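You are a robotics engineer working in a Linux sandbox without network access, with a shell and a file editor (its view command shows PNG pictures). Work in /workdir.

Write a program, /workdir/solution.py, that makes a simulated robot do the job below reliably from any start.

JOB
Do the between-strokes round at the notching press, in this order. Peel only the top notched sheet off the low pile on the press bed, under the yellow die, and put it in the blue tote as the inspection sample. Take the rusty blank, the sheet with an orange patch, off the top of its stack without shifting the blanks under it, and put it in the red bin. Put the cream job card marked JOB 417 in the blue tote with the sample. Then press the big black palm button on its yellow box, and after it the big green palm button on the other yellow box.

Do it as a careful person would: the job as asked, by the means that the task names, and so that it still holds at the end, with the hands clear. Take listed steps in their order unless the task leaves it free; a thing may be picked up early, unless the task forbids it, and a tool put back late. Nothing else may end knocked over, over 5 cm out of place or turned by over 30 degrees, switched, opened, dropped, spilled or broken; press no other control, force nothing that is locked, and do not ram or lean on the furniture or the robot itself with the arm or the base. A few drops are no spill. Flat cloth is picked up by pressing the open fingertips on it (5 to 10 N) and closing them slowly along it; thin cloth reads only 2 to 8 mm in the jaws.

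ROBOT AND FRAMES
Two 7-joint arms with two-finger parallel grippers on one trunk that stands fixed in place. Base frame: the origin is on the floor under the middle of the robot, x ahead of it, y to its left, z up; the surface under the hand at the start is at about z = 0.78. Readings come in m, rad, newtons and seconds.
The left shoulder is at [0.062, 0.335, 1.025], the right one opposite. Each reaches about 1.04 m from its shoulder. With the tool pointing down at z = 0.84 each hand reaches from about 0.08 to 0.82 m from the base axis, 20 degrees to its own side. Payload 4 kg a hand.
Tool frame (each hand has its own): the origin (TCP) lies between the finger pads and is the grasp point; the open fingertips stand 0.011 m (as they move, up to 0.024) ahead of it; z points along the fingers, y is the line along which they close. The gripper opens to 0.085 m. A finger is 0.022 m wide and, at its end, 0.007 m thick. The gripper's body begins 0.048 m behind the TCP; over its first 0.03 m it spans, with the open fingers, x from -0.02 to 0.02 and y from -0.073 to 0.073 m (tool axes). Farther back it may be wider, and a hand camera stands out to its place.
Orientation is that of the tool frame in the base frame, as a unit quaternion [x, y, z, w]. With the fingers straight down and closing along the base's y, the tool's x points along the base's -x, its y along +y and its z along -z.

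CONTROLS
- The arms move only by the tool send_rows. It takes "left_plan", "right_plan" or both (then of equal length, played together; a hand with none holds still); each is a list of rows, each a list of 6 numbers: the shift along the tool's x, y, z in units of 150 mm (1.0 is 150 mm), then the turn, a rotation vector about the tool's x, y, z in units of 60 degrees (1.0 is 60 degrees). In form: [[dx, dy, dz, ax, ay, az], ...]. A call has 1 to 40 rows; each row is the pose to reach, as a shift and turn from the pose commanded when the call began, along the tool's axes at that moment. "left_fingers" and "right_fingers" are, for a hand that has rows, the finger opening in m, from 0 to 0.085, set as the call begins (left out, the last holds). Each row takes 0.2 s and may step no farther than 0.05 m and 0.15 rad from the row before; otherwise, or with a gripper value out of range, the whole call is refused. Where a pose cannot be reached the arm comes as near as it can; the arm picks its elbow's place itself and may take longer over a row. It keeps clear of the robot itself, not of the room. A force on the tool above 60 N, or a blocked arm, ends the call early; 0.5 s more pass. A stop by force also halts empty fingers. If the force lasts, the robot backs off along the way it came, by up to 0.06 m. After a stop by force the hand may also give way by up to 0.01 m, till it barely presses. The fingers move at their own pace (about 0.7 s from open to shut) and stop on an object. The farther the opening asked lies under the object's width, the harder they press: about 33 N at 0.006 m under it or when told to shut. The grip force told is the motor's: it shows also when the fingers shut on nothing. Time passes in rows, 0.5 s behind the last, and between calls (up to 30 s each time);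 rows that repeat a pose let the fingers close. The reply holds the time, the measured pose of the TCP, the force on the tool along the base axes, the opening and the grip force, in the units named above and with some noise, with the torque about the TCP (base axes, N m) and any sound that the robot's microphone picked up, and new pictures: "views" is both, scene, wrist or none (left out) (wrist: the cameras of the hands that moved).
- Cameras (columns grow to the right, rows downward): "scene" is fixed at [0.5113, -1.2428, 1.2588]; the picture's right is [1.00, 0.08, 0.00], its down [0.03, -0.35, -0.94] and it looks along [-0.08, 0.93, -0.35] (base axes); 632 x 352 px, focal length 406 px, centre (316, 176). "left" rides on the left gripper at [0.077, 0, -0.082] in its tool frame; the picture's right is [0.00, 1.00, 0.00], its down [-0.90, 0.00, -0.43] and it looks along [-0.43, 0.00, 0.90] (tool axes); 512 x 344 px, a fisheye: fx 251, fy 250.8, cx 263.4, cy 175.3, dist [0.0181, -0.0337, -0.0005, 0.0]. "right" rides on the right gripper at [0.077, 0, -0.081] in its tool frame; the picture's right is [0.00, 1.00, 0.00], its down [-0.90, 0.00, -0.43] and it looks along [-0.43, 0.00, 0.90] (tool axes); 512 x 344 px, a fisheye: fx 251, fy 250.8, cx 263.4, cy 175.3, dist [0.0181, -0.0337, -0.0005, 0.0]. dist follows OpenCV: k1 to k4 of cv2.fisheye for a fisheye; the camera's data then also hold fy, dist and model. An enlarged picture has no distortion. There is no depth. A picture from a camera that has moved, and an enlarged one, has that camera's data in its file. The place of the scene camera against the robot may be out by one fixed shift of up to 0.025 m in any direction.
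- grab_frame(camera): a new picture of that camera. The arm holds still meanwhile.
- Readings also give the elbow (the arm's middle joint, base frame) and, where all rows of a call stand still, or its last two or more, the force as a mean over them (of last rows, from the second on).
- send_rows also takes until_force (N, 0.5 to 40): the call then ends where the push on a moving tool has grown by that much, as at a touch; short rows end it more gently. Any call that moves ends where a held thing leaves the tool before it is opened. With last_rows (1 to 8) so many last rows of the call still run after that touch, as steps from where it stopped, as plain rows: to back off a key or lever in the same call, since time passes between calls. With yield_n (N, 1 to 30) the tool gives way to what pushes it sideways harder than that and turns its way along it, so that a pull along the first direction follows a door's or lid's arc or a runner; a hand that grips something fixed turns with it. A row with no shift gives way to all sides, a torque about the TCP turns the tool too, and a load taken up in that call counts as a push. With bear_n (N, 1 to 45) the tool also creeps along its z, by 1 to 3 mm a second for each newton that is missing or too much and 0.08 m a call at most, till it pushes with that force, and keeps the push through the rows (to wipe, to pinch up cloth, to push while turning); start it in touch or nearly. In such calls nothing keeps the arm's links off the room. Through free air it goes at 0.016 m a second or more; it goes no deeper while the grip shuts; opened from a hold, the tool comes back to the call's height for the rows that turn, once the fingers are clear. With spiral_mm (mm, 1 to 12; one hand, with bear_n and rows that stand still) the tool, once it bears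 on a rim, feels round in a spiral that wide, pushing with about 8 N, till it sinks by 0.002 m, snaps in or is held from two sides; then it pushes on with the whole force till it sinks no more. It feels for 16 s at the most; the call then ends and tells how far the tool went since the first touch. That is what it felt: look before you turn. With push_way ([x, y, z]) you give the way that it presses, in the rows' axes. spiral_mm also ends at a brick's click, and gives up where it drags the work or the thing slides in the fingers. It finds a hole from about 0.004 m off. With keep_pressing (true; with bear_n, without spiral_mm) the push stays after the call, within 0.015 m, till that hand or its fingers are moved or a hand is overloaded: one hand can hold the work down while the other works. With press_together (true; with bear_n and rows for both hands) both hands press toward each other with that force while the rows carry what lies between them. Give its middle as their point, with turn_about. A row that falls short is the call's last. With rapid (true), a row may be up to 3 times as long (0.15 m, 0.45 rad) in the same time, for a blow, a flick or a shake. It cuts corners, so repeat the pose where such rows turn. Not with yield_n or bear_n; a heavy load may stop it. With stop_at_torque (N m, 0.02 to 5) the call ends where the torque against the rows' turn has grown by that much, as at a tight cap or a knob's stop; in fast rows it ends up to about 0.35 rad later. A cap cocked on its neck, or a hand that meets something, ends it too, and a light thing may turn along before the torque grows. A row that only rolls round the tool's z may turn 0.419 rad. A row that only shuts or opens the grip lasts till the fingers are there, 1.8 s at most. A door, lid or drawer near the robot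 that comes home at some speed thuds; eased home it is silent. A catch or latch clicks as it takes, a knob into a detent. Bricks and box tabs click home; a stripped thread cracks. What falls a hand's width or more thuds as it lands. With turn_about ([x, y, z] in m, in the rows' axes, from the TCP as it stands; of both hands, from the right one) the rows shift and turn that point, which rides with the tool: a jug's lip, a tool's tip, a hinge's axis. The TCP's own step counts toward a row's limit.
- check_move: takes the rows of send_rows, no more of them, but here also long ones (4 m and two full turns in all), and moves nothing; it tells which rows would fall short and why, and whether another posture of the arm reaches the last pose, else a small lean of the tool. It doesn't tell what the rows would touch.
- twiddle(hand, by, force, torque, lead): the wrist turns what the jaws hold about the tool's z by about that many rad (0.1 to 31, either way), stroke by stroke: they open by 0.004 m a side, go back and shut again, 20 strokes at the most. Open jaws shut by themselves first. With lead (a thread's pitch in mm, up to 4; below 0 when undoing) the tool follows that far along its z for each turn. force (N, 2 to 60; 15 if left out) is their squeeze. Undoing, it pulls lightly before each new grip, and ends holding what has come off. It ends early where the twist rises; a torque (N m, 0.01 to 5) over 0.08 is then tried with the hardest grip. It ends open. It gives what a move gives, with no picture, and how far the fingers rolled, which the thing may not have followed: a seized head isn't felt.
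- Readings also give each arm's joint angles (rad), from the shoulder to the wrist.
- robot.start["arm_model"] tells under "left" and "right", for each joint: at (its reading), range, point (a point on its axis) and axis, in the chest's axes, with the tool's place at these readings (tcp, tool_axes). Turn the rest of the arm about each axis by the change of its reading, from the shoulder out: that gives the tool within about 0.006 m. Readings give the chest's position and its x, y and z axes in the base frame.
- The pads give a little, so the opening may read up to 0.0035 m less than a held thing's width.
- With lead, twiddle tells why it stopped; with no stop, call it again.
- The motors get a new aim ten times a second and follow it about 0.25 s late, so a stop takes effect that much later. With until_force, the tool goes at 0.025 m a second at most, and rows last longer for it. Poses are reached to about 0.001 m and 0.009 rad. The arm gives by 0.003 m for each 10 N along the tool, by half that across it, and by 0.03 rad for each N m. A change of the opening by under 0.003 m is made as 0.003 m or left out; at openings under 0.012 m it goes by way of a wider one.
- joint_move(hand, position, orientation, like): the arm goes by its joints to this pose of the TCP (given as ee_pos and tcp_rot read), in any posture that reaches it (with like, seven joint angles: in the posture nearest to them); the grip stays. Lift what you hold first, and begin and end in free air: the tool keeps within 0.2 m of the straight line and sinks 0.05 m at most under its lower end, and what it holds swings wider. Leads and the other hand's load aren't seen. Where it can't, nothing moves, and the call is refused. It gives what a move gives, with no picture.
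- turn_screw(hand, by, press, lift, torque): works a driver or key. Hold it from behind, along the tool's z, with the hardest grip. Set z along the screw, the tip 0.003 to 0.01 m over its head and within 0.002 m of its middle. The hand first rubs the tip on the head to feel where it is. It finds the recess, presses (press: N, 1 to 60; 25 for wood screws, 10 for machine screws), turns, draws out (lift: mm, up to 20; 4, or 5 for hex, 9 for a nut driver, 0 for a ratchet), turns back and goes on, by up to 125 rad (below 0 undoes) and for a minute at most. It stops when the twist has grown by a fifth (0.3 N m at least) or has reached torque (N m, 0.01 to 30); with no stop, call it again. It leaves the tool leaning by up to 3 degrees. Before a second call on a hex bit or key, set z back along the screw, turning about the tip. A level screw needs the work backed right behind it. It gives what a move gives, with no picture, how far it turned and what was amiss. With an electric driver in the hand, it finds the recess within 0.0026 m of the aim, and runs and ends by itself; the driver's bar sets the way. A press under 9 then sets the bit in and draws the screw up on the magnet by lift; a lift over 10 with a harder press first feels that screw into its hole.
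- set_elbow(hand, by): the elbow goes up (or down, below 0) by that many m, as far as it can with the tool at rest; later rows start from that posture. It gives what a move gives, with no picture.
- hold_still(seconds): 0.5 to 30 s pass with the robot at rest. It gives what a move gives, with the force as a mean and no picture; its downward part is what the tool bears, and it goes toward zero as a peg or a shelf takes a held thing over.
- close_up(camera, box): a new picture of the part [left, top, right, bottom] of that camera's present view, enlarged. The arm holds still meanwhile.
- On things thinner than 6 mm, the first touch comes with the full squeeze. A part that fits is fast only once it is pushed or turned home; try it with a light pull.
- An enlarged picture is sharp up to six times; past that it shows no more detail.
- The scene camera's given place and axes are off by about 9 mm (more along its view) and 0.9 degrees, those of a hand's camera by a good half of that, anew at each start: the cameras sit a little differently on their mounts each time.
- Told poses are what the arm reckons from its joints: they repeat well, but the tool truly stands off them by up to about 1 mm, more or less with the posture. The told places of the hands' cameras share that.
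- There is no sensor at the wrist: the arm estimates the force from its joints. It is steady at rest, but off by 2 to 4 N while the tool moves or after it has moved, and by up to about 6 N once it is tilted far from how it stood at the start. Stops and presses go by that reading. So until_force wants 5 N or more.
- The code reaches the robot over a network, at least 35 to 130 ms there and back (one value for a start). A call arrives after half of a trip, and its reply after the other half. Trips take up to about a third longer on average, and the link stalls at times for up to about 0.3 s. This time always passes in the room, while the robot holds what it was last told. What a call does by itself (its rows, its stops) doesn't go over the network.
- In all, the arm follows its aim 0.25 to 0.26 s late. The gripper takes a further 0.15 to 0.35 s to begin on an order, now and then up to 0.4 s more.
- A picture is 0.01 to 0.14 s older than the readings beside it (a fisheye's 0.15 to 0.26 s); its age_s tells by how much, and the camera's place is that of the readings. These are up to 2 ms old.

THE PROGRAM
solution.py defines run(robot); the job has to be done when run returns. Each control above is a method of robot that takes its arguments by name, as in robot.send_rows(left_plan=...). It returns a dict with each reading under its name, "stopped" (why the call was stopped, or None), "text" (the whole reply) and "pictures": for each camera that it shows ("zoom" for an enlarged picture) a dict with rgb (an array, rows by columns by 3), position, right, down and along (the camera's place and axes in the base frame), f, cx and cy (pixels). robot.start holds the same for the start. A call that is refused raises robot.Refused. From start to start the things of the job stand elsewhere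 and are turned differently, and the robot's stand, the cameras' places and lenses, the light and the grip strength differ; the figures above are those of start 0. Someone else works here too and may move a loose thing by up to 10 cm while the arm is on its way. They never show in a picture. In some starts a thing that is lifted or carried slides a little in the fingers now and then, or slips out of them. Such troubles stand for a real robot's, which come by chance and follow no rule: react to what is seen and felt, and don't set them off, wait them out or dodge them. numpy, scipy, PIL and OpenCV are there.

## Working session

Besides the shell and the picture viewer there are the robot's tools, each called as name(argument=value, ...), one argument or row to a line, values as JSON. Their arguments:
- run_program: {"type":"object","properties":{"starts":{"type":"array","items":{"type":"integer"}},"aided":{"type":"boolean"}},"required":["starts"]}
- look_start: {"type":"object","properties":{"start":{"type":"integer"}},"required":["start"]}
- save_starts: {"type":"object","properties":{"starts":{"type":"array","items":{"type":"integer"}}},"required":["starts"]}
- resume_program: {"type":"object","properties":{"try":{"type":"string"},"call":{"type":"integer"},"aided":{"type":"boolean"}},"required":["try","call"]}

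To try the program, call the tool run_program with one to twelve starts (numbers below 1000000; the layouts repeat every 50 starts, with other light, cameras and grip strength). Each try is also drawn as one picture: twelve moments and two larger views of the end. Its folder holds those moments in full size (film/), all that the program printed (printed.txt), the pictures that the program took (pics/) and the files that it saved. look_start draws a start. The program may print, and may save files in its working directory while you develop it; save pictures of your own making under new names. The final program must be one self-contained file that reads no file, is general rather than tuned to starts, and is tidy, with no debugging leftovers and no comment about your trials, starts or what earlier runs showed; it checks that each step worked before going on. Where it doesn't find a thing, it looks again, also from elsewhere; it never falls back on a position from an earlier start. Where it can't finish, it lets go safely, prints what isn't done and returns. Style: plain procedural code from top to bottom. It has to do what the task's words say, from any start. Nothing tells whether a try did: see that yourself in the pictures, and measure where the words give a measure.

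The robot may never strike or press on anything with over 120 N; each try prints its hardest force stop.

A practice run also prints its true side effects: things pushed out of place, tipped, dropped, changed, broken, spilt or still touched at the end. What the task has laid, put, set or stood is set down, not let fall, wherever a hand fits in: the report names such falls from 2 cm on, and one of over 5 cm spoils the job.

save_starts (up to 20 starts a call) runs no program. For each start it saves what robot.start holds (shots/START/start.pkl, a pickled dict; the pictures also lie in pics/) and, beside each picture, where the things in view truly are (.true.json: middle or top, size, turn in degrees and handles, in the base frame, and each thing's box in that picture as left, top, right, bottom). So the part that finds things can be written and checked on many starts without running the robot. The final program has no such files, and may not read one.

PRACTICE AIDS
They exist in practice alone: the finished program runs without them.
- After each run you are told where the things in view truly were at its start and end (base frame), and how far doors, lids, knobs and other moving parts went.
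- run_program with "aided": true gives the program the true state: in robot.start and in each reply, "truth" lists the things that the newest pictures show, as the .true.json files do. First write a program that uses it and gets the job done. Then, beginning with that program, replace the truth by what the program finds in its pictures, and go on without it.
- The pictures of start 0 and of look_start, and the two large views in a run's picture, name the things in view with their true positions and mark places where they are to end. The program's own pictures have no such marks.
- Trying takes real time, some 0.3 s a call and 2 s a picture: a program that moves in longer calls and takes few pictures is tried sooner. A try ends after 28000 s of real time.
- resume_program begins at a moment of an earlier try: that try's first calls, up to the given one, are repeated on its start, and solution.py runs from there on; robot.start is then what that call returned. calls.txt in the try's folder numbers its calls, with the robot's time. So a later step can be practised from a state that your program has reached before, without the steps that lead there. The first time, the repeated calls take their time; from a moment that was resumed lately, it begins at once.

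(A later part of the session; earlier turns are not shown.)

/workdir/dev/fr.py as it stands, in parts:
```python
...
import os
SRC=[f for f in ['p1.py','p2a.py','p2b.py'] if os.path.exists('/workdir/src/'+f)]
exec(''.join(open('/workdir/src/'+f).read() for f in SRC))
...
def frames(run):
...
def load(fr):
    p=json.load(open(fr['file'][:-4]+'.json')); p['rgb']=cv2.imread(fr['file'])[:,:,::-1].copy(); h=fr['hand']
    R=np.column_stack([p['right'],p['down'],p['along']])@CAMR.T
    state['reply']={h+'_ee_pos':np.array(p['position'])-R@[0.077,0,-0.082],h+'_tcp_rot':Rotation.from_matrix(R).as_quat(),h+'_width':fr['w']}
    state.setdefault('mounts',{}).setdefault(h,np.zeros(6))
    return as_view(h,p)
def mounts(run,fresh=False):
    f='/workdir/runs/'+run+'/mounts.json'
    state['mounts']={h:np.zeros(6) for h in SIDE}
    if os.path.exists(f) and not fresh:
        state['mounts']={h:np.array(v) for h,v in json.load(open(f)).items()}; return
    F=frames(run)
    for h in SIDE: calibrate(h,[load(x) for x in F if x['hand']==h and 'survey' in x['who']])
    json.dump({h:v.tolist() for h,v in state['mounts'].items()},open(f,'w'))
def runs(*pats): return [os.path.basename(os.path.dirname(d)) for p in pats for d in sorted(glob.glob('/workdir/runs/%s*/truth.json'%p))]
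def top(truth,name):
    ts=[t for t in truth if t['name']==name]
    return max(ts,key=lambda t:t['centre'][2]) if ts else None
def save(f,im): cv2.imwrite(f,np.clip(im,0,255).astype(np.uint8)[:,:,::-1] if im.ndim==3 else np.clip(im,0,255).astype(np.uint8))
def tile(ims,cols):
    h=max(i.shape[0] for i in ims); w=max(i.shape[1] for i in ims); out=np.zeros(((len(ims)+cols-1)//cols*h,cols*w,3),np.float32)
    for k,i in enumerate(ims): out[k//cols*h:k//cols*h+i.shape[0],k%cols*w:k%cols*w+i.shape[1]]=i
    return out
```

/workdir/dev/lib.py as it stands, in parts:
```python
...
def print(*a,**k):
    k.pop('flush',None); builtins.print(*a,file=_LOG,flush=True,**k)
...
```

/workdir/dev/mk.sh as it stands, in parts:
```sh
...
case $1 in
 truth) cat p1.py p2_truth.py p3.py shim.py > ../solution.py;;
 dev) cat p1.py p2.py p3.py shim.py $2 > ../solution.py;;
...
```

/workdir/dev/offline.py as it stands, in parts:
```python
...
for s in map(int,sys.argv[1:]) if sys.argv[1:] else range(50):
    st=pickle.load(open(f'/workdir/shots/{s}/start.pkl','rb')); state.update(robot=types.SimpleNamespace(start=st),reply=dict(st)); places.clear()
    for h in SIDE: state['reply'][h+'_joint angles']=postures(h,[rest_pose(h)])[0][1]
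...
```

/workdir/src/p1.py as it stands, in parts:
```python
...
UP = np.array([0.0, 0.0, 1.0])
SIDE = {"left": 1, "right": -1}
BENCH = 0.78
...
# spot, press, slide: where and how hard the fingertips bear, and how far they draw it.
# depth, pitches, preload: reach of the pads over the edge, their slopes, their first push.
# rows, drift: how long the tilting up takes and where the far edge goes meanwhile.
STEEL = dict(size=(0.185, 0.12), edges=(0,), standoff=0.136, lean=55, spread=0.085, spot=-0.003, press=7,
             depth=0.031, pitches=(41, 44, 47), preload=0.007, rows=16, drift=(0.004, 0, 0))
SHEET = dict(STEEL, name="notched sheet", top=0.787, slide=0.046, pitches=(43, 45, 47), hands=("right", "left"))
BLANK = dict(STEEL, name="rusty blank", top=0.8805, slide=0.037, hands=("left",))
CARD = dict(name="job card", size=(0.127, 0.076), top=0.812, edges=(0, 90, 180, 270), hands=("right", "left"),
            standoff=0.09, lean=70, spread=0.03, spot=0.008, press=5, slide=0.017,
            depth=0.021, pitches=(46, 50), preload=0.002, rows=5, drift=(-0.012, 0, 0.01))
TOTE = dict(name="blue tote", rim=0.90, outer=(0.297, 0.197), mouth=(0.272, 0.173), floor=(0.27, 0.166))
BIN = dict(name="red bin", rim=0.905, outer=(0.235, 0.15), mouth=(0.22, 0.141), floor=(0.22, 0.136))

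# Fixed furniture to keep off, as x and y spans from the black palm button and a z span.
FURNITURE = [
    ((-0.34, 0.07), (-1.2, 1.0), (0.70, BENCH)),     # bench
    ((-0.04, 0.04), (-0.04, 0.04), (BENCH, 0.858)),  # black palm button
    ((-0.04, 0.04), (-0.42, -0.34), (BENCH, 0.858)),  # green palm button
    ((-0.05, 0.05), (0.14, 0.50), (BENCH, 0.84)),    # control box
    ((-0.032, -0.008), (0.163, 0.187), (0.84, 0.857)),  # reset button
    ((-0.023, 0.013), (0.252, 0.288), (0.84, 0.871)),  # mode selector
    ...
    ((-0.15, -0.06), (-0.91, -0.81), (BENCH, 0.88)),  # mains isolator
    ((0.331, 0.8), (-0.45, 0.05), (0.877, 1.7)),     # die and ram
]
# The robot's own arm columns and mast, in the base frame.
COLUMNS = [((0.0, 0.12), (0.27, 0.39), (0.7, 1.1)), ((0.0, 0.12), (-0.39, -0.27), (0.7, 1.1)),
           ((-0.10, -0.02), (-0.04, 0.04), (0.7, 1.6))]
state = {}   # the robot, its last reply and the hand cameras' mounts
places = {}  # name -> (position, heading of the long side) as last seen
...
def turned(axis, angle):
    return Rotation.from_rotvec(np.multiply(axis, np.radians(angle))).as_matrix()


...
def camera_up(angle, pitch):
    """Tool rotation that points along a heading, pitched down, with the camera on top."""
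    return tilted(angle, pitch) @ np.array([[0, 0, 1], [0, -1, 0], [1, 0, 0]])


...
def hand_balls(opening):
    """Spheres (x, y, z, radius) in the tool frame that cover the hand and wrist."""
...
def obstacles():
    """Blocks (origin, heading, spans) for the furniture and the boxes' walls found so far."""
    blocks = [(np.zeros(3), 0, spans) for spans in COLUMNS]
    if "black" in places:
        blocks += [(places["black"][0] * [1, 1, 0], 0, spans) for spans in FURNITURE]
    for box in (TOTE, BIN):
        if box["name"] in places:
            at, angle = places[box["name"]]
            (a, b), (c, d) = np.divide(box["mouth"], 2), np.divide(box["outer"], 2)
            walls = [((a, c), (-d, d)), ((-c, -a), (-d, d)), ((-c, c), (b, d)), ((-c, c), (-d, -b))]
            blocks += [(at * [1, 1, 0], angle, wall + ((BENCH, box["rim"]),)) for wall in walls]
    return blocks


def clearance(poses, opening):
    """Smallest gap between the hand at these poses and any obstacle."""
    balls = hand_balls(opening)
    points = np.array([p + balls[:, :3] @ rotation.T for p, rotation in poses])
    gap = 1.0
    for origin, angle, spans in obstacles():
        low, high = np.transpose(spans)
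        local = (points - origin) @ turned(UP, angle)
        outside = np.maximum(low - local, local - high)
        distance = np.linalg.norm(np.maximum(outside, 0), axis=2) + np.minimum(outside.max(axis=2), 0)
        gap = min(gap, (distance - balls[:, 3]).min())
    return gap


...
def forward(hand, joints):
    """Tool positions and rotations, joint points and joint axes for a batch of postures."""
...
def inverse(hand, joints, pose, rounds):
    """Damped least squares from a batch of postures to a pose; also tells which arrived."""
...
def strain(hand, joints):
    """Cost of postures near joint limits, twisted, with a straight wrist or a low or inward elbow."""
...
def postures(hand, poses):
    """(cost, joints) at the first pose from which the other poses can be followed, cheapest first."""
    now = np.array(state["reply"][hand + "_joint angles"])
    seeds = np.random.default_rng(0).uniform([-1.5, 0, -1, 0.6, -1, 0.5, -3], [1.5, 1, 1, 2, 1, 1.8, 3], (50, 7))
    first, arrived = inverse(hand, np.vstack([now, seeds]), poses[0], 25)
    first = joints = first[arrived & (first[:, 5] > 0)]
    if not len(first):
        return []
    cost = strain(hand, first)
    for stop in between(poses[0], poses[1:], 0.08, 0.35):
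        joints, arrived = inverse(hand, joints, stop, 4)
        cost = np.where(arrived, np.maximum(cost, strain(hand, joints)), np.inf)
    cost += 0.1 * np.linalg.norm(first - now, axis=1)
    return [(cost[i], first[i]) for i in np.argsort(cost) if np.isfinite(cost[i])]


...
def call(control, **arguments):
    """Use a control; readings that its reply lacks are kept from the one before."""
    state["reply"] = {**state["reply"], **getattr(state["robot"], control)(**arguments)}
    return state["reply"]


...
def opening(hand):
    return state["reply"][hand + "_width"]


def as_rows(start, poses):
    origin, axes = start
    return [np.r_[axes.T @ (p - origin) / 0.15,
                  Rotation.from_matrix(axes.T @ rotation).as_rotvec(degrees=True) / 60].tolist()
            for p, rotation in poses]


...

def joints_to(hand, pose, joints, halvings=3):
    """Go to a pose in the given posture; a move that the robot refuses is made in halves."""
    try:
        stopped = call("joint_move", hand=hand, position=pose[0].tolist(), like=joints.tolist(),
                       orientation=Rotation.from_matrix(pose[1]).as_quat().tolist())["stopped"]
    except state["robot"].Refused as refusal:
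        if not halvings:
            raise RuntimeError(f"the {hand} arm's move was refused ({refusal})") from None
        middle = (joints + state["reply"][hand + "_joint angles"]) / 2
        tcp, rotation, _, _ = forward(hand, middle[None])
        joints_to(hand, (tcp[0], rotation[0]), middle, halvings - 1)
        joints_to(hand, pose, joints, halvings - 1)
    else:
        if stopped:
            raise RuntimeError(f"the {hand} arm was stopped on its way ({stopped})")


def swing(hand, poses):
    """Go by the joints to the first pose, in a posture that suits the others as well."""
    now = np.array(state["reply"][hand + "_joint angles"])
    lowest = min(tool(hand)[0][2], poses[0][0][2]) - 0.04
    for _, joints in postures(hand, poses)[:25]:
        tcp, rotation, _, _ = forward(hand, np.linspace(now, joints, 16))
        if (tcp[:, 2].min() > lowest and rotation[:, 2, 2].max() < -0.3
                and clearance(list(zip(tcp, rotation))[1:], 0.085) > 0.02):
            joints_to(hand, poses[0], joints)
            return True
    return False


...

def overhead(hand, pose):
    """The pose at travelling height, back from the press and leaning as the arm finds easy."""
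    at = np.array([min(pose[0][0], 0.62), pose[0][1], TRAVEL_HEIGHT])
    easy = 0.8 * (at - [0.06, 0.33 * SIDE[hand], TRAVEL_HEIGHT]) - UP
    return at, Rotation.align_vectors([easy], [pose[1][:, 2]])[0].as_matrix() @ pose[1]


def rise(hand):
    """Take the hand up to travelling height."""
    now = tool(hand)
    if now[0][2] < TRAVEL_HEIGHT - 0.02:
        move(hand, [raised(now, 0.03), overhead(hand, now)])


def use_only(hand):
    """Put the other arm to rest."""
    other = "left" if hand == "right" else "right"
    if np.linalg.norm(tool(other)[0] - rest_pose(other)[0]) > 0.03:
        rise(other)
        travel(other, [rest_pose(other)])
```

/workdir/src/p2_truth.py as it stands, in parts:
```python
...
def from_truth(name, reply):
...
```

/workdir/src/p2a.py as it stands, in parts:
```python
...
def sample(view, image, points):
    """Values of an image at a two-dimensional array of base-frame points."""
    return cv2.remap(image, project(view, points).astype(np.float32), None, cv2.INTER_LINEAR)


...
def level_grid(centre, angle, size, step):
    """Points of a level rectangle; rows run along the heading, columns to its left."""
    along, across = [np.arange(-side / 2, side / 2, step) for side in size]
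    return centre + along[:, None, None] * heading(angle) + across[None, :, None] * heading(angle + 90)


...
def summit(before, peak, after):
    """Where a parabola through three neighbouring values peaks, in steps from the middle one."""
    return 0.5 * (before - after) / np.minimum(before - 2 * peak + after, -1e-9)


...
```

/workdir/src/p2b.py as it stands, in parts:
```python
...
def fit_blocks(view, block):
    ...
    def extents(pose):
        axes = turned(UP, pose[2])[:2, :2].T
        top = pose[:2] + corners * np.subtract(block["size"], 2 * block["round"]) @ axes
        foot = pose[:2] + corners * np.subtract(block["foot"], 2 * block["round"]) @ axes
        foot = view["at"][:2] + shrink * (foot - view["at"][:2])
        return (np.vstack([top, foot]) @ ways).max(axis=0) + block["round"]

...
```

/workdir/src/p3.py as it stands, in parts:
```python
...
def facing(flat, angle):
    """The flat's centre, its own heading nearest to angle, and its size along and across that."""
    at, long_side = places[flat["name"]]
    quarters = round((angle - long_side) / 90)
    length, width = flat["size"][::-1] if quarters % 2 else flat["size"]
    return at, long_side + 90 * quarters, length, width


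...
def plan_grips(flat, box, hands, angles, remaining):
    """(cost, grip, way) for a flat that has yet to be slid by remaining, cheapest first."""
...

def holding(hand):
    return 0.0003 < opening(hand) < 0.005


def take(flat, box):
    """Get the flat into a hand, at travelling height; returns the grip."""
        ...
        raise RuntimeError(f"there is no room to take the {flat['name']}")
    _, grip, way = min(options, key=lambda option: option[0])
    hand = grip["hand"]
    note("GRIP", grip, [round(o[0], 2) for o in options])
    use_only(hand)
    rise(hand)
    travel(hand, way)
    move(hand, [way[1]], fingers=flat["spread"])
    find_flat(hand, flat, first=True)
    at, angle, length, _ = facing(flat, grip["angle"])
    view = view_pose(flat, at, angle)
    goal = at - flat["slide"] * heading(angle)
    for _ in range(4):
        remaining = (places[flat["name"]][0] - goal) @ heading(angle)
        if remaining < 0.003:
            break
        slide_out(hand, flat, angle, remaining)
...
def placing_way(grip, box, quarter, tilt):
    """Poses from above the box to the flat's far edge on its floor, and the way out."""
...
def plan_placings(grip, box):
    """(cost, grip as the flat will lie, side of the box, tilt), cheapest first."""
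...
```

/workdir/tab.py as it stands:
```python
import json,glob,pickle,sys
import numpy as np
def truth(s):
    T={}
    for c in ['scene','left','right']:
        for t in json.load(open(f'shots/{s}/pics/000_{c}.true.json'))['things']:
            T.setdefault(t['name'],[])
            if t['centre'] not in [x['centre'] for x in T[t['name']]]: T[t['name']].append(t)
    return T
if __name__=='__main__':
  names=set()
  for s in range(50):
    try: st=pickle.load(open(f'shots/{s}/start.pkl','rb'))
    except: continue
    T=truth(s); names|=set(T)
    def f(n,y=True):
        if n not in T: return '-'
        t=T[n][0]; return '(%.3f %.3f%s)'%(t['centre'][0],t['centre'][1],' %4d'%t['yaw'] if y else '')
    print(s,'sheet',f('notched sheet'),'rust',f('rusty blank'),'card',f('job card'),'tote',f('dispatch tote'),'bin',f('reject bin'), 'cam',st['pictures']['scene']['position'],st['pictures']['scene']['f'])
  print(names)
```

```bash
cd /workdir; python3 - <<'E'
s=open('/workdir/src/p1.py').read()
a=s.index('CARD = dict('); b=s.index('# Fixed furniture')
s=s[:a]+'''CARD = dict(name="job card", size=(0.127, 0.076), top=0.812, edges=(0, 90, 180, 270), hands=("right", "left"),
            standoff=0.09, lean=70, spread=0.03, spot=0.008, press=5, slide=0.017,
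            depth=0.021, pitches=(46, 50), preload=0.002,
            colour="white", bottom=0.81, foot=(0.127, 0.076), rounding=0.002)

# The boxes: outer size at the top and at the foot, corner radius, and inner mouth and floor.
TOTE = dict(name="blue tote", colour="blue", top=0.90, bottom=BENCH, size=(0.299, 0.199), foot=(0.275, 0.175),
            rounding=0.018, mouth=(0.272, 0.173), floor=(0.27, 0.166))
BIN = dict(name="red bin", colour="red", top=0.905, bottom=BENCH, size=(0.235, 0.15), foot=(0.225, 0.14),
           rounding=0.004, mouth=(0.22, 0.141), floor=(0.22, 0.136))
BUTTON_BOX = dict(colour="yellow", top=0.835, bottom=BENCH, size=(0.075, 0.075), foot=(0.075, 0.075), rounding=0.006)

'''+s[b:]
s=s.replace('''# depth, pitches, preload: reach of the pads over the edge, their slopes, their first push.
# rows, drift: how long the tilting up takes and where the far edge goes meanwhile.
''','''# depth, pitches, preload: reach of the pads over the edge, their slopes, their first push.
''').replace(", rows=16, drift=(0.004, 0, 0))",")")
s=s.replace('''    ((0.331, 0.8), (-0.45, 0.05), (0.877, 1.7)),     # die and ram
''','''    ((0.331, 0.8), (-0.45, 0.05), (0.877, 1.7)),     # die and ram
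    ((0.22, 0.8), (-0.7, -0.35), (1.2, 2.0)),        # flywheel
    ((-0.05, 0.09), (0.8, 0.96), (BENCH, 1.05)),     # bottle
''')
s=s.replace('box["outer"]','box["size"]').replace('box["rim"]','box["top"]')
s=s.replace('''def clearance(poses, opening):
    """Smallest gap between the hand at these poses and any obstacle."""
    balls = hand_balls(opening)
''','''def clearance(poses, opening, loaded=False):
    """Smallest gap between any obstacle and the hand at these poses, with or without a flat in it."""
    balls = np.vstack([hand_balls(opening)] + [(0, 0, 0.04, 0.13)] * loaded)
''')
s=s.replace('''    first = joints = first[arrived & (first[:, 5] > 0)]
    if not len(first):
        return []
    cost = strain(hand, first)
''','''    first = joints = first[arrived]
    if not len(first):
        return []
    cost = strain(hand, first) + 1.5 * (first[:, 5] < 0)
''')
a=s.index('def swing('); b=s.index('def overhead(')
s=s[:a]+'''def can_swing(hand, start, end):
    """Whether the arm stays high and clear on the straight way between two postures."""
    tcp, rotation, _, _ = forward(hand, np.linspace(start, end, 20)[1:])
    return (tcp[:, 2].min() > 1.05 and rotation[:, 2, 2].max() < 0.2
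            and clearance(list(zip(tcp, rotation)), 0.085, holding(hand)) > 0.02)


def route(hand, poses):
    """Postures that lead to the first pose and suit the others, if need be by way of the resting place."""
    now = np.array(state["reply"][hand + "_joint angles"])
    rests = [joints for _, joints in postures(hand, [rest_pose(hand)])]
    rests = rests[:40:8] + sorted(rests, key=lambda joints: np.linalg.norm(joints - now))[:1]
    goals = [joints for _, joints in postures(hand, poses)]
    for group, count in itertools.product((goals[:5], goals[5:20]), range(3)):
        for goal, stops in itertools.product(group, itertools.permutations(rests, count)):
            way = [now, *stops, goal]
            if all(can_swing(hand, start, end) for start, end in zip(way, way[1:])):
                return way[1:]
    raise RuntimeError(f"the {hand} arm found no way to its work")


def travel(hand, poses):
    """Rise, and go by the joints to the first pose, in a posture that suits the others as well."""
    rise(hand)
    *stops, goal = route(hand, poses)
    for joints in stops:
        joints_to(hand, rest_pose(hand), joints)
    joints_to(hand, poses[0], goal)


def rest_pose(hand):
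    return np.array([0.32, 0.64 * SIDE[hand], 1.17]), camera_up(30 * SIDE[hand], 80)


'''+s[b:]
s=s.replace('''        rise(other)
        travel(other''','''        travel(other''')
s=s.replace('''def as_rows(''','''def holding(hand):
    return 0.0003 < opening(hand) < 0.005


def as_rows(''')
open('/workdir/src/p1.py','w').write(s)
E
cat > /tmp/c.py <<'E'
import sys,pickle,types,time
sys.path.insert(0,'/workdir')
from tab import truth
exec(''.join(open('/workdir/src/'+f).read() for f in ['p1.py','p2_truth.py','p3.py']).replace('box["rim"]','box["top"]'))
note=lambda *a:None
rng=np.random.default_rng(1)
from collections import Counter
C=Counter()
for s in range(0,50,6):
    st=pickle.load(open(f'/workdir/shots/{s}/start.pkl','rb')); state.update(robot=types.SimpleNamespace(start=st),reply=dict(st)); places.clear()
    T={'truth':[t for v in truth(s).values() for t in v]}
    for n in ["blue tote","red bin","black","green","job card","notched sheet","rusty blank"]: from_truth(n,T)
    if 'black' not in places: places['black']=(places['notched sheet'][0]+[-0.284,0.183,0.07],0)
    for h in SIDE: state['reply'][h+'_joint angles']=postures(h,[rest_pose(h)])[0][1]
    for flat,box in ((SHEET,TOTE),(BLANK,BIN),(CARD,TOTE)):
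        o=plan_grips(flat,box,flat['hands'],flat['edges'],flat['slide']); c,g,way=o[0]; h=g['hand']
        _,held,q,t=plan_placings(g,box)[0]; pw=placing_way(held,box,q,t)
        at,a,L,_=facing(flat,g['angle']); up=overhead(h,way[-1])
        seeds=rng.uniform([-1.5,0,-1,.6,-3,-1.8,-3],[1.5,1,1,2,3,1.8,3],(60,7)); J,ok=inverse(h,seeds,up,40); J=J[ok]; J=J[np.argsort(strain(h,J))]
        res=[]
        for j in list(J[J[:,5]>0][:2])+list(J[J[:,5]<0][:3]):
            state['reply'][h+'_joint angles']=j; state['reply'][h+'_width']=0.001; t0=time.time()
            try: r=route(h,pw); k='%s%d%s'%('-+'[int(j[5]>0)],len(r),'-+'[int(r[-1][5]>0)])
            except RuntimeError: k='NONE'
            res.append(k+'(%.1f)'%(time.time()-t0)); C[k]+=1
        state['reply'][h+'_joint angles']=postures(h,[rest_pose(h)])[0][1]
        print(s,flat['name'][:4],h[0],*res,flush=True)
print(C)
E
python3 /tmp/c.py
```

```text
0 notc r +1+(0.1) +1+(0.1) NONE(2.3) NONE(2.1) NONE(1.5)
0 rust l +1+(0.1) +1+(0.1) -2+(0.1) -2+(0.1) -2+(0.1)
0 job  r +1+(0.1) +1+(0.1) -2+(0.1) -2+(0.1) -2+(0.1)
6 notc r +1+(0.1) +1+(0.1) NONE(1.8) -3+(0.2) NONE(1.9)
6 rust l +1+(0.1) +1+(0.1) -2+(0.1) -2+(0.1) -2+(0.1)
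6 job  r +1+(0.1) +1+(0.1) NONE(2.0) NONE(2.0) NONE(0.3)
12 notc r +1+(0.1) +1+(0.1) NONE(2.2) NONE(2.0) NONE(2.3)
12 rust l +1+(0.1) +1+(0.1) -2+(0.1) -2+(0.1) -2+(0.1)
12 job  r +1+(0.1) +1+(0.1) -3+(0.3) NONE(2.0) NONE(1.9)
18 notc r +1+(0.1) +1+(0.1) NONE(2.1) NONE(2.0) NONE(2.2)
18 rust l +1+(0.1) +1+(0.1) -2+(0.1) -2+(0.1) -2+(0.1)
18 job  r +1+(0.1) +1+(0.1) -3+(0.3) NONE(2.0) NONE(2.0)
24 notc r +1+(0.1) +1+(0.1) NONE(1.7) NONE(1.7) NONE(1.3)
24 rust l +1+(0.1) +1+(0.1) -2+(0.1) -2+(0.1) -2+(0.1)
24 job  r +1+(0.1) +1+(0.1) NONE(1.5) -1+(0.1) NONE(0.2)
30 notc r +1+(0.1) +1+(0.1) NONE(1.6) -3+(0.2) NONE(1.9)
30 rust l +1+(0.1) +1+(0.1) -2+(0.1) -2+(0.1) -1+(0.1)
30 job  r +1+(0.1) +1+(0.1) NONE(0.3) -1+(0.1) -1+(0.1)
36 notc r +1+(0.1) +1+(0.1) NONE(2.1) NONE(2.0) NONE(1.8)
36 rust l +1+(0.1) +1+(0.1) -2+(0.1) -2+(0.1) -2+(0.1)
36 job  r +1+(0.1) +1+(0.1) NONE(0.9) NONE(0.9) NONE(1.8)
42 notc r +1+(0.1) +1+(0.1) NONE(2.0) NONE(2.4) NONE(1.7)
42 rust l +1+(0.1) +1+(0.1) -2+(0.2) -2+(0.2) -2+(0.1)
42 job  r +1+(0.1) +1+(0.1) NONE(2.1) NONE(2.1) NONE(2.1)
48 notc r +1+(0.1) +1+(0.1) NONE(2.6) NONE(2.3) NONE(1.6)
48 rust l +1+(0.1) +1+(0.1) -2+(0.1) -2+(0.1) -2+(0.1)
48 job  r +1+(0.1) +1+(0.1) NONE(1.1) NONE(2.1) NONE(2.1)
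Counter({'+1+': 54, 'NONE': 44, '-2+': 29, '-3+': 4, '-1+': 4})
```

```bash
cd /workdir; cat > /tmp/d.py <<'E'
exec(open('/tmp/c.py').read().split('for s in range')[0])
np.set_printoptions(precision=2,suppress=True,linewidth=200)
s=12
st=pickle.load(open(f'/workdir/shots/{s}/start.pkl','rb')); state.update(robot=types.SimpleNamespace(start=st),reply=dict(st)); places.clear()
T={'truth':[t for v in truth(s).values() for t in v]}
for n in ["blue tote","red bin","black","green","job card","notched sheet","rusty blank"]: from_truth(n,T)
print(places['black'])
h='right'; state['reply'][h+'_joint angles']=postures(h,[rest_pose(h)])[0][1]
c,g,way=plan_grips(SHEET,TOTE,['right'],[0],0.046)[0]; up=overhead(h,way[-1])
seeds=rng.uniform([-1.5,0,-1,.6,-3,-1.8,-3],[1.5,1,1,2,3,1.8,3],(60,7)); J,ok=inverse(h,seeds,up,40); J=J[ok]; J=J[np.argsort(strain(h,J))]
def why(a,b):
    tcp,R,_,_=forward(h,np.linspace(a,b,20)[1:]); w=list(zip(tcp,R)); cl=[clearance([x],0.085,True) for x in w]; k=np.argmin(cl)
    return 'z %.2f tilt %.2f clear %.3f at'%(tcp[:,2].min(),R[:,2,2].max(),cl[k]),tcp[k]
for j in J[J[:,5]<0][:3]:
    state['reply'][h+'_joint angles']=j; print('NOW',j)
    rests=[x for _,x in postures(h,[rest_pose(h)])]; rests=rests[:40:8]+sorted(rests,key=lambda x:np.linalg.norm(x-j))[:1]
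    for r in rests: print('  ',r,*why(j,r))
    for r in rests[:3]: print('    then',r,*why(rests[-1],r))
E
python3 /tmp/d.py; grep -B3 FAILED runs/025_start1{41,11,38}/log.txt | cut -c1-220
```

```text
(array([0.54, 0.03, 0.86]), 0)
NOW [-0.25  0.45 -0.88  1.26 -2.66 -1.17  1.21]
   [-1.11  0.11 -0.22  1.37 -0.04  1.51  0.38] z 1.16 tilt 0.02 clear -0.204 at [ 0.79 -0.42  1.38]
   [-0.43  0.1   0.58  1.39 -0.13  1.52  0.47] z 1.16 tilt -0.03 clear -0.216 at [ 0.8  -0.42  1.39]
   [-0.21  0.11  0.84  1.39 -0.17  1.52  0.51] z 1.15 tilt -0.05 clear -0.220 at [ 0.81 -0.41  1.38]
   [ 0.03  0.15  1.16  1.4  -0.23  1.54  0.58] z 1.15 tilt -0.07 clear -0.227 at [ 0.81 -0.42  1.36]
   [ 1.23 -0.66  1.2   1.4   0.73  1.77 -0.35] z 1.17 tilt 0.25 clear -0.032 at [ 0.73 -0.18  1.41]
   [-1.9   0.43 -1.56  1.34 -2.69 -1.6   3.05] z 1.13 tilt -0.91 clear 0.040 at [ 0.61 -0.31  1.13]
    then [-1.11  0.11 -0.22  1.37 -0.04  1.51  0.38] z 1.17 tilt 0.04 clear 0.001 at [ 0.6  -0.71  1.38]
    then [-0.43  0.1   0.58  1.39 -0.13  1.52  0.47] z 1.17 tilt -0.03 clear -0.005 at [ 0.61 -0.72  1.34]
    then [-0.21  0.11  0.84  1.39 -0.17  1.52  0.51] z 1.17 tilt -0.06 clear -0.003 at [ 0.61 -0.73  1.33]
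NOW [-0.22  0.43 -0.8   1.26 -2.72 -1.15  1.25]
   [-1.11  0.11 -0.22  1.37 -0.04  1.51  0.38] z 1.16 tilt 0.02 clear -0.201 at [ 0.79 -0.42  1.38]
   [-0.43  0.1   0.58  1.39 -0.13  1.52  0.47] z 1.16 tilt -0.02 clear -0.212 at [ 0.8  -0.42  1.39]
   [-0.21  0.11  0.84  1.39 -0.17  1.52  0.51] z 1.15 tilt -0.04 clear -0.216 at [ 0.8  -0.42  1.38]
   [ 0.03  0.15  1.16  1.4  -0.23  1.54  0.58] z 1.15 tilt -0.06 clear -0.222 at [ 0.81 -0.42  1.37]
   [ 1.23 -0.66  1.2   1.4   0.73  1.77 -0.35] z 1.17 tilt 0.26 clear -0.030 at [ 0.73 -0.19  1.42]
   [-0.71  0.1   0.25  1.38 -0.1   1.51  0.43] z 1.16 tilt -0.01 clear -0.207 at [ 0.79 -0.42  1.37]
    then [-1.11  0.11 -0.22  1.37 -0.04  1.51  0.38] z 1.17 tilt -0.98 clear 0.100 at [ 0.32 -0.64  1.17]
    then [-0.43  0.1   0.58  1.39 -0.13  1.52  0.47] z 1.17 tilt -0.98 clear 0.100 at [ 0.32 -0.64  1.17]
    then [-0.21  0.11  0.84  1.39 -0.17  1.52  0.51] z 1.17 tilt -0.98 clear 0.099 at [ 0.32 -0.64  1.17]
NOW [-0.2   0.43 -0.77  1.26 -2.74 -1.15  1.26]
   [-1.11  0.11 -0.22  1.37 -0.04  1.51  0.38] z 1.16 tilt 0.02 clear -0.200 at [ 0.79 -0.43  1.38]
   [-0.43  0.1   0.58  1.39 -0.13  1.52  0.47] z 1.16 tilt -0.02 clear -0.210 at [ 0.8  -0.43  1.39]
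   [-0.21  0.11  0.84  1.39 -0.17  1.52  0.51] z 1.15 tilt -0.03 clear -0.214 at [ 0.8  -0.42  1.39]
   [ 0.03  0.15  1.16  1.4  -0.23  1.54  0.58] z 1.15 tilt -0.05 clear -0.220 at [ 0.81 -0.43  1.37]
   [ 1.23 -0.66  1.2   1.4   0.73  1.77 -0.35] z 1.17 tilt 0.26 clear -0.029 at [ 0.73 -0.2   1.42]
   [-0.71  0.1   0.25  1.38 -0.1   1.51  0.43] z 1.16 tilt -0.00 clear -0.206 at [ 0.79 -0.42  1.37]
    then [-1.11  0.11 -0.22  1.37 -0.04  1.51  0.38] z 1.17 tilt -0.98 clear 0.100 at [ 0.32 -0.64  1.17]
    then [-0.43  0.1   0.58  1.39 -0.13  1.52  0.47] z 1.17 tilt -0.98 clear 0.100 at [ 0.32 -0.64  1.17]
    then [-0.21  0.11  0.84  1.39 -0.17  1.52  0.51] z 1.17 tilt -0.98 clear 0.099 at [ 0.32 -0.64  1.17]
runs/025_start141/log.txt- 41 107.5 r send_rows  send<move<rise [ 0.6204 -0.1515  1.1304] F [-0.8 -0.4 -2.9] w 0.0008 35.6  
runs/025_start141/log.txt-      HELD notched sheet [-0.03  -0.     0.052]
runs/025_start141/log.txt-PUT 1 62 True [np.float64(3.08), np.float64(3.3)]
runs/025_start141/log.txt:FAILED the right arm found no way to its work
--
runs/025_start111/log.txt-GRIP {'angle': 180.0, 'length': 0.076, 'width': 0.127, 'depth': 0.021, 'pitch': 46, 'roll': 1, 'skew': 0, 'offset': 0.0, 'hand': 'right'} [np.float64(7.05)]
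runs/025_start111/log.txt- 99 211.0 l joint_move joints_to<swing<travel [0.4197 0.5202 1.17  ] F [-1.6 -0.8  2. ] w 0.016 0.0 [-0.5  0.1  0.1  1.4 -0.1  1.5  0.6] 
runs/025_start111/log.txt-100 212.0 r joint_move joints_to<swing<travel [ 0.42   -0.5202  1.1704] F [-0.1  0.  -0.2] w 0.016 0.0 [-0.5  0.1  0.   1.4 -0.1  1.5  0.6] 
runs/025_start111/log.txt:FAILED the right arm found no way to its work
--
runs/025_start138/log.txt-108 246.9 r send_rows  send<move<rise [0.3002 0.025  1.1297] F [ 1.1  0.1 -0.9] w 0.0024 32.3  
runs/025_start138/log.txt-      HELD job card [-0.002  0.001  0.067]
runs/025_start138/log.txt-PUT 0 46 True [np.float64(1.76), np.float64(1.94), np.float64(2.44), np.float64(2.54), np.float64(2.72), np.float64(2.74), np.float64(2.98), np.float64(3.02), np.float64(3.28), np.float64(3.42),
runs/025_start138/log.txt:FAILED the right arm found no way to its work
```

```bash
cd /workdir; python3 - <<'E'
s=open('/workdir/src/p1.py').read()
a=s.index('def joints_to('); b=s.index('def overhead(')
s=s[:a]+'''def pose_of(hand, joints):
    tcp, rotation, _, _ = forward(hand, joints[None])
    return tcp[0], rotation[0]


def joints_to(hand, joints, halvings=3):
    """Go to a posture; a move that the robot refuses is made in halves."""
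    at, rotation = pose_of(hand, joints)
    try:
        stopped = call("joint_move", hand=hand, position=at.tolist(), like=joints.tolist(),
                       orientation=Rotation.from_matrix(rotation).as_quat().tolist())["stopped"]
    except state["robot"].Refused as refusal:
        if not halvings:
            raise RuntimeError(f"the {hand} arm's move was refused ({refusal})") from None
        joints_to(hand, (joints + state["reply"][hand + "_joint angles"]) / 2, halvings - 1)
        joints_to(hand, joints, halvings - 1)
    else:
        if stopped:
            raise RuntimeError(f"the {hand} arm was stopped on its way ({stopped})")


def can_swing(hand, start, end):
    """Whether the hand stays high and clear on the straight way between two postures."""
    tcp, rotation, _, _ = forward(hand, np.linspace(start, end, 20)[1:])
    return (tcp[:, 2].min() > 1.05 and rotation[:, 2, 2].max() < 0.2
            and clearance(list(zip(tcp, rotation)), 0.085, holding(hand)) > 0.02)


def route(hand, poses):
    """Postures that lead to the first pose and suit the others.

    Where the straight way is blocked, the wrist is turned over at the resting place.
    """
    now = np.array(state["reply"][hand + "_joint angles"])
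    rest = postures(hand, [rest_pose(hand)])[0][1]
    goals = [joints for _, joints in postures(hand, poses)]
    for group, count in itertools.product((goals[:5], goals[5:25]), range(4)):
        for goal in group:
            for stops in itertools.combinations([np.r_[rest[:4], now[4:]], rest, np.r_[rest[:4], goal[4:]]], count):
                way = [now, *stops, goal]
                if all(can_swing(hand, start, end) for start, end in zip(way, way[1:])):
                    return way[1:]
    raise RuntimeError(f"the {hand} arm found no way to its work")


def travel(hand, poses):
    """Rise, and go by the joints to the first pose, in a posture that suits the others as well."""
    rise(hand)
    for joints in route(hand, poses):
        joints_to(hand, joints)


def rest_pose(hand):
    return np.array([0.25, 0.66 * SIDE[hand], 1.18]), camera_up(60 * SIDE[hand], 80)


'''+s[b:]
open('/workdir/src/p1.py','w').write(s)
E
python3 /tmp/c.py | tail -14
```

```text
24 job  r +1+(0.1) +1+(0.1) -3+(0.2) -1+(0.1) NONE(0.5)
30 notc r +1+(0.1) +1+(0.1) -3+(0.2) -3+(0.2) NONE(0.6)
30 rust l +1+(0.1) +1+(0.1) -2+(0.1) -2+(0.1) -1+(0.1)
30 job  r +1+(0.1) +1+(0.1) NONE(0.4) -1+(0.1) -1+(0.1)
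36 notc r +1+(0.1) +1+(0.1) NONE(0.7) NONE(0.7) NONE(0.7)
36 rust l +1+(0.1) +1+(0.1) -2+(0.1) -2+(0.1) -2+(0.1)
36 job  r +1+(0.1) +1+(0.1) -3+(0.1) -3+(0.1) -2+(0.1)
42 notc r +1+(0.1) +1+(0.1) NONE(0.5) NONE(0.6) NONE(0.5)
42 rust l +1+(0.1) +1+(0.1) -2+(0.1) -2+(0.1) -2+(0.1)
42 job  r +1+(0.1) +1+(0.1) -2+(0.1) -2+(0.1) -2+(0.1)
48 notc r +1+(0.1) +1+(0.1) NONE(0.5) NONE(0.6) NONE(0.7)
48 rust l +1+(0.1) +1+(0.1) -2+(0.1) -2+(0.1) -2+(0.1)
48 job  r +1+(0.1) +1+(0.1) -3+(0.2) -3+(0.2) -3+(0.2)
Counter({'+1+': 54, '-2+': 41, 'NONE': 22, '-3+': 14, '-1+': 4})
```

```bash
cd /workdir; sed -i 's/min(pose\[0\]\[0\], 0.62)/min(pose[0][0], 0.55)/' src/p1.py; sed -i 's/range(0,50,6)/range(0,50,4)/' /tmp/c.py; python3 /tmp/c.py | grep -E "NONE|Counter"
```

```text
36 job  r +1+(0.1) +1+(0.1) -3+(0.1) -3+(0.1) NONE(0.4)
40 job  r +1+(0.1) +1+(0.1) -1+(0.1) NONE(0.4) -1+(0.1)
44 job  r +1+(0.1) +1+(0.1) -3+(0.1) NONE(0.5) -1+(0.1)
Counter({'+1+': 78, '-2+': 50, '-3+': 39, '-1+': 25, 'NONE': 3})
```

```bash
cd /workdir; python3 - <<'E'
s=open('/workdir/src/p2b.py').read()
s=s.replace('block["round"]','block["rounding"]')
s+='''def edge_contrasts(view, centre, angle, size, reach):
    """Contrast along the near, far, right and left edge of a bright rectangle, for each shift in mm."""
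    grid = level_grid(centre, angle, np.add(size, 2 * reach), 0.001)
    gray = cv2.GaussianBlur(sample(view, view["rgb"].mean(axis=2), grid), (0, 0), 1)
    along, across = np.gradient(gray) * (sample(view, view["clear"], grid) > 0.99)
    (n, m), span = np.round(np.multiply(size, 1000)).astype(int), round(2000 * reach) - 1
    edges = [(along, (m - 16, 1), 0, m // 2), (-along, (m - 16, 1), n, m // 2),
             (across, (1, n - 16), n // 2, 0), (-across, (1, n - 16), n // 2, m)]
    return np.array([cv2.blur(np.sign(slope) * np.sqrt(np.abs(slope)), window)[i:i + span, j:j + span]
                     for slope, window, i, j in edges])


def fit_edges(view, centre, angle, size, weights, reach, turns):
    """(contrast of each edge, centre, heading) of the bright rectangle that fits best near a place."""
    best = (-np.inf,)
    for turn in turns:
        contrasts = edge_contrasts(view, centre, angle + turn, size, reach)
        score = np.tensordot(weights, contrasts, 1)
        i, j = np.add(np.unravel_index(score[1:-1, 1:-1].argmax(), score[1:-1, 1:-1].shape), 1)
        if score[i, j] > best[0]:
            shift = 0.001 * np.array([i + summit(*score[i - 1:i + 2, j]), j + summit(*score[i, j - 1:j + 2])]) - reach
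            best = score[i, j], contrasts[:, i, j], centre + turned(UP, angle + turn)[:, :2] @ shift, angle + turn
    return best[1:]


'''
open('/workdir/src/p2b.py','w').write(s)
E
cat > /tmp/e.py <<'E'
exec(open('/workdir/dev/fr.py').read())
rng=np.random.default_rng(0)
for flat in (SHEET,BLANK,CARD):
  name=flat['name']; print(name)
  for r in runs('025'):
    mounts(r); F=[f for f in frames(r) if f['who'][0]=='find_flat']
    F=[f for f in F if top(f['truth'],name) and np.linalg.norm(np.subtract(top(f['truth'],name)['centre'],json.load(open(f['file'][:-4]+'.json'))['position'])[:2])<0.14 and (f['w']<0.05)==(flat is CARD)]
    out=[]
    for k,f in enumerate(F):
        t=top(f['truth'],name); v=load(f); c=np.array(t['centre']); c[2]=flat['top']; a=t['yaw']+90
        w=(1,1,1,1) if flat is CARD else (1,0,.5,.5) if k else (0,1,.5,.5)
        con,at,an=fit_edges(v,c+np.r_[rng.uniform(-.01,.01,2),0],a+rng.uniform(-3,3),flat['size'][::-1],w,0.025,range(-8,9))
        e=1000*(at-c)@turned(UP,a)
        out.append('%5.1f %5.1f %4.1f [%s]'%(e[0],e[1],an-a,' '.join('%.1f'%x for x in con)))
    print('  ',r[-3:],' | '.join(out))
E
python3 /tmp/e.py
```

```text
notched sheet
   102   0.1  -2.3  0.2 [0.2 3.3 2.1 0.2] |  -1.7  -2.4  0.5 [6.1 0.2 3.8 2.2]
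   108   0.6  -2.1  0.3 [0.5 3.3 2.1 -0.1] |  -0.6  -2.0  0.0 [6.1 -0.2 3.8 1.9]
   111   0.6  -1.7  0.4 [0.2 3.3 2.2 -0.1] |   0.6  -2.4  1.2 [6.2 0.2 3.4 1.0] |  -0.3  -1.7  0.2 [6.3 -0.3 3.8 1.6] |  -0.1  -1.4  0.9 [6.4 -0.1 3.7 2.0]
   116  -1.7   1.3 -0.0 [0.0 3.5 2.1 0.1] |  -2.3   1.3 -0.1 [5.9 -0.7 3.6 2.3]
   124  -0.6  -2.4 -0.2 [0.4 3.6 2.1 0.3] |  -1.3  -2.0 -0.1 [6.0 -0.0 3.6 1.7] |  -0.8  -2.2  0.6 [5.0 -0.3 3.9 2.2]
   127  -2.4   1.2 -0.1 [0.4 3.6 2.1 0.2] |  -1.1   0.5  0.3 [5.8 -0.7 3.4 1.8] |  -1.6   0.4  0.7 [6.2 -0.9 3.6 2.3]
   128  -1.5  -2.0  0.7 [0.8 3.5 2.0 0.1] |  -2.4  -1.7  0.4 [6.3 -0.5 3.8 2.4]
   133   0.4   0.3 -0.3 [0.3 3.9 2.2 0.2] |   0.7  -0.2 -0.7 [6.7 -0.6 4.2 1.1]
   138  -2.5   1.8 -0.5 [0.1 3.5 2.2 0.1] |  -1.2   2.8  1.0 [6.0 -0.2 3.6 1.9] |  -0.6   1.1  1.2 [6.1 -0.4 4.0 2.3]
   141   1.5  -1.6 -0.4 [0.2 3.7 2.3 0.1] |   1.3  -0.9  1.0 [6.0 -0.2 3.4 1.6] |   1.7  -1.3 -0.0 [6.2 -0.5 3.7 2.0]
   142   0.3  -1.7 -0.5 [0.4 3.5 2.2 0.2] |  -1.0  -1.7 -0.3 [6.2 -0.4 4.1 2.0]
   149  -1.5  -1.1  0.3 [0.4 3.5 2.2 0.1] |  -2.3  -2.1  0.4 [6.4 -0.3 3.7 2.3]
rusty blank
   102   1.1  -1.3  0.1 [1.9 6.1 5.8 5.1] |  -0.8  -1.0 -0.3 [7.1 0.6 6.6 5.1]
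   108   3.2  -2.3  0.3 [0.6 5.6 4.4 4.0] |  -0.2  -2.1 -0.6 [6.5 0.6 5.3 4.1]
   111   1.5  -0.9 -0.4 [1.6 6.5 5.6 6.6] |   0.1  -2.0  0.6 [7.0 0.6 6.6 5.6] |   0.5  -1.1  0.7 [7.1 0.6 6.7 5.3]
   116  -2.1   0.0  0.1 [2.8 5.9 6.3 6.0] |  -2.7   0.0  0.6 [6.9 0.6 6.5 6.0]
   124   4.8  -2.4 -0.6 [-0.4 5.8 3.3 4.2] |  -0.2  -2.1 -0.2 [7.0 0.7 6.4 1.5] |   0.8  -1.0  0.5 [6.9 0.7 4.9 3.7]
   127   2.3  -2.3 -0.3 [0.1 5.6 4.2 4.3] |  -0.8  -2.1  0.3 [6.8 0.5 5.8 4.9] |  -1.1  -1.5 -0.3 [6.9 0.6 5.9 5.3]
   128   2.5  -0.1 -0.2 [1.1 6.4 3.7 5.7] |  -0.9  -0.3  0.3 [7.1 0.7 6.0 5.0]
   133   1.8   0.4 -0.1 [1.9 5.8 5.9 5.2] |   0.4   0.9  0.3 [6.7 0.6 5.5 5.7]
   138   2.8   0.9 -0.0 [1.0 5.8 3.9 5.1] |  -0.6   0.6  0.5 [6.7 0.7 5.4 4.2] |  -0.7   0.7  0.2 [6.8 0.7 5.4 4.5]
   141 
   142  -0.1  -1.2  0.2 [1.9 5.6 5.7 5.3] |  -2.6  -2.4 -0.4 [6.6 0.7 6.0 5.4]
   149  -0.5   0.7 -0.3 [2.3 6.5 6.3 6.1] |  -1.7   0.7  0.2 [7.5 0.5 7.2 6.2]
job card
   102 
   108   0.4  -0.9  0.1 [6.4 6.8 6.5 6.8] |   0.8  -1.2  0.1 [4.2 6.9 6.0 7.0]
   111 
   116  -0.8  -0.0  0.0 [5.8 6.9 6.3 6.6] |  -1.3   0.4 -0.5 [3.5 6.6 6.1 6.2]
   124   1.3  -1.8 -0.2 [6.6 6.5 6.9 6.2] |   1.3  -2.2  0.0 [6.6 6.7 3.5 3.5]
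   127  -0.3  -1.5  0.4 [6.6 6.8 6.7 6.7] |   0.1  -1.0  0.2 [4.0 6.9 7.0 6.9]
   128   0.3  -1.0 -0.1 [6.5 6.6 7.5 6.3] |  -0.5  -0.8  0.6 [6.8 6.3 4.5 3.7]
   133   0.8   0.1 -0.1 [7.2 6.8 7.1 5.5] |   0.2  -1.2  0.2 [7.2 3.5 7.2 5.7]
   138   0.5  -0.7 -0.2 [6.6 6.6 7.0 6.6] |  -0.5  -0.0  0.5 [6.8 6.6 4.2 3.8]
   141 
   142   0.8  -1.2  0.4 [7.0 6.1 7.5 6.5] |   1.0  -1.3  0.4 [6.2 6.9 4.8 3.8]
   149  -1.6  -0.0  0.5 [6.8 6.7 6.6 6.8] |  -1.0   1.2 -0.2 [3.9 6.6 6.5 6.5]
```

```bash
cd /workdir; cat > /tmp/a.py <<'E'
exec(open('/workdir/dev/fr.py').read())
ims=[]
for r in ['025_start108','025_start116','025_start124','025_start133','025_start142']:
    mounts(r)
    F=[f for f in frames(r) if f['who'][0]=='find_box']
    for k in (0,3,4,7,8,11):
        f=F[k]; v=load(f); t=top(f['truth'],'reject bin' if 4<=k<8 else 'dispatch tote')
        g=level_grid(np.array(t['centre'][:2]+[0.785]),t['yaw']+(0 if 4<=k<8 else 90),(0.24,0.33),0.0013)[::-1,::-1]
        ims.append(sample(v,v['rgb'],np.ascontiguousarray(g)))
save('/tmp/m.png',tile(ims,6))
E
python3 /tmp/a.py; grep -h -B1 "HELD rusty" runs/025*/log.txt | grep -o " w [0-9.]*" | sort | uniq -c;  grep -h -B1 "HELD notch" runs/025*/log.txt | grep -o " w [0-9.]*" | sort | uniq -c; grep -h -B1 "HELD job" runs/025*/log.txt | grep -o " w [0-9.]*" | sort | uniq -c
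```

```text
     10  w 0.0006
     30  w 0.0007
     66  w 0.0008
     10  w 0.0006
     30  w 0.0007
     78  w 0.0008
     10  w 0.0023
     52  w 0.0024
     10  w 0.0025
     10  w 0.0026
      2  w 0.0029
```

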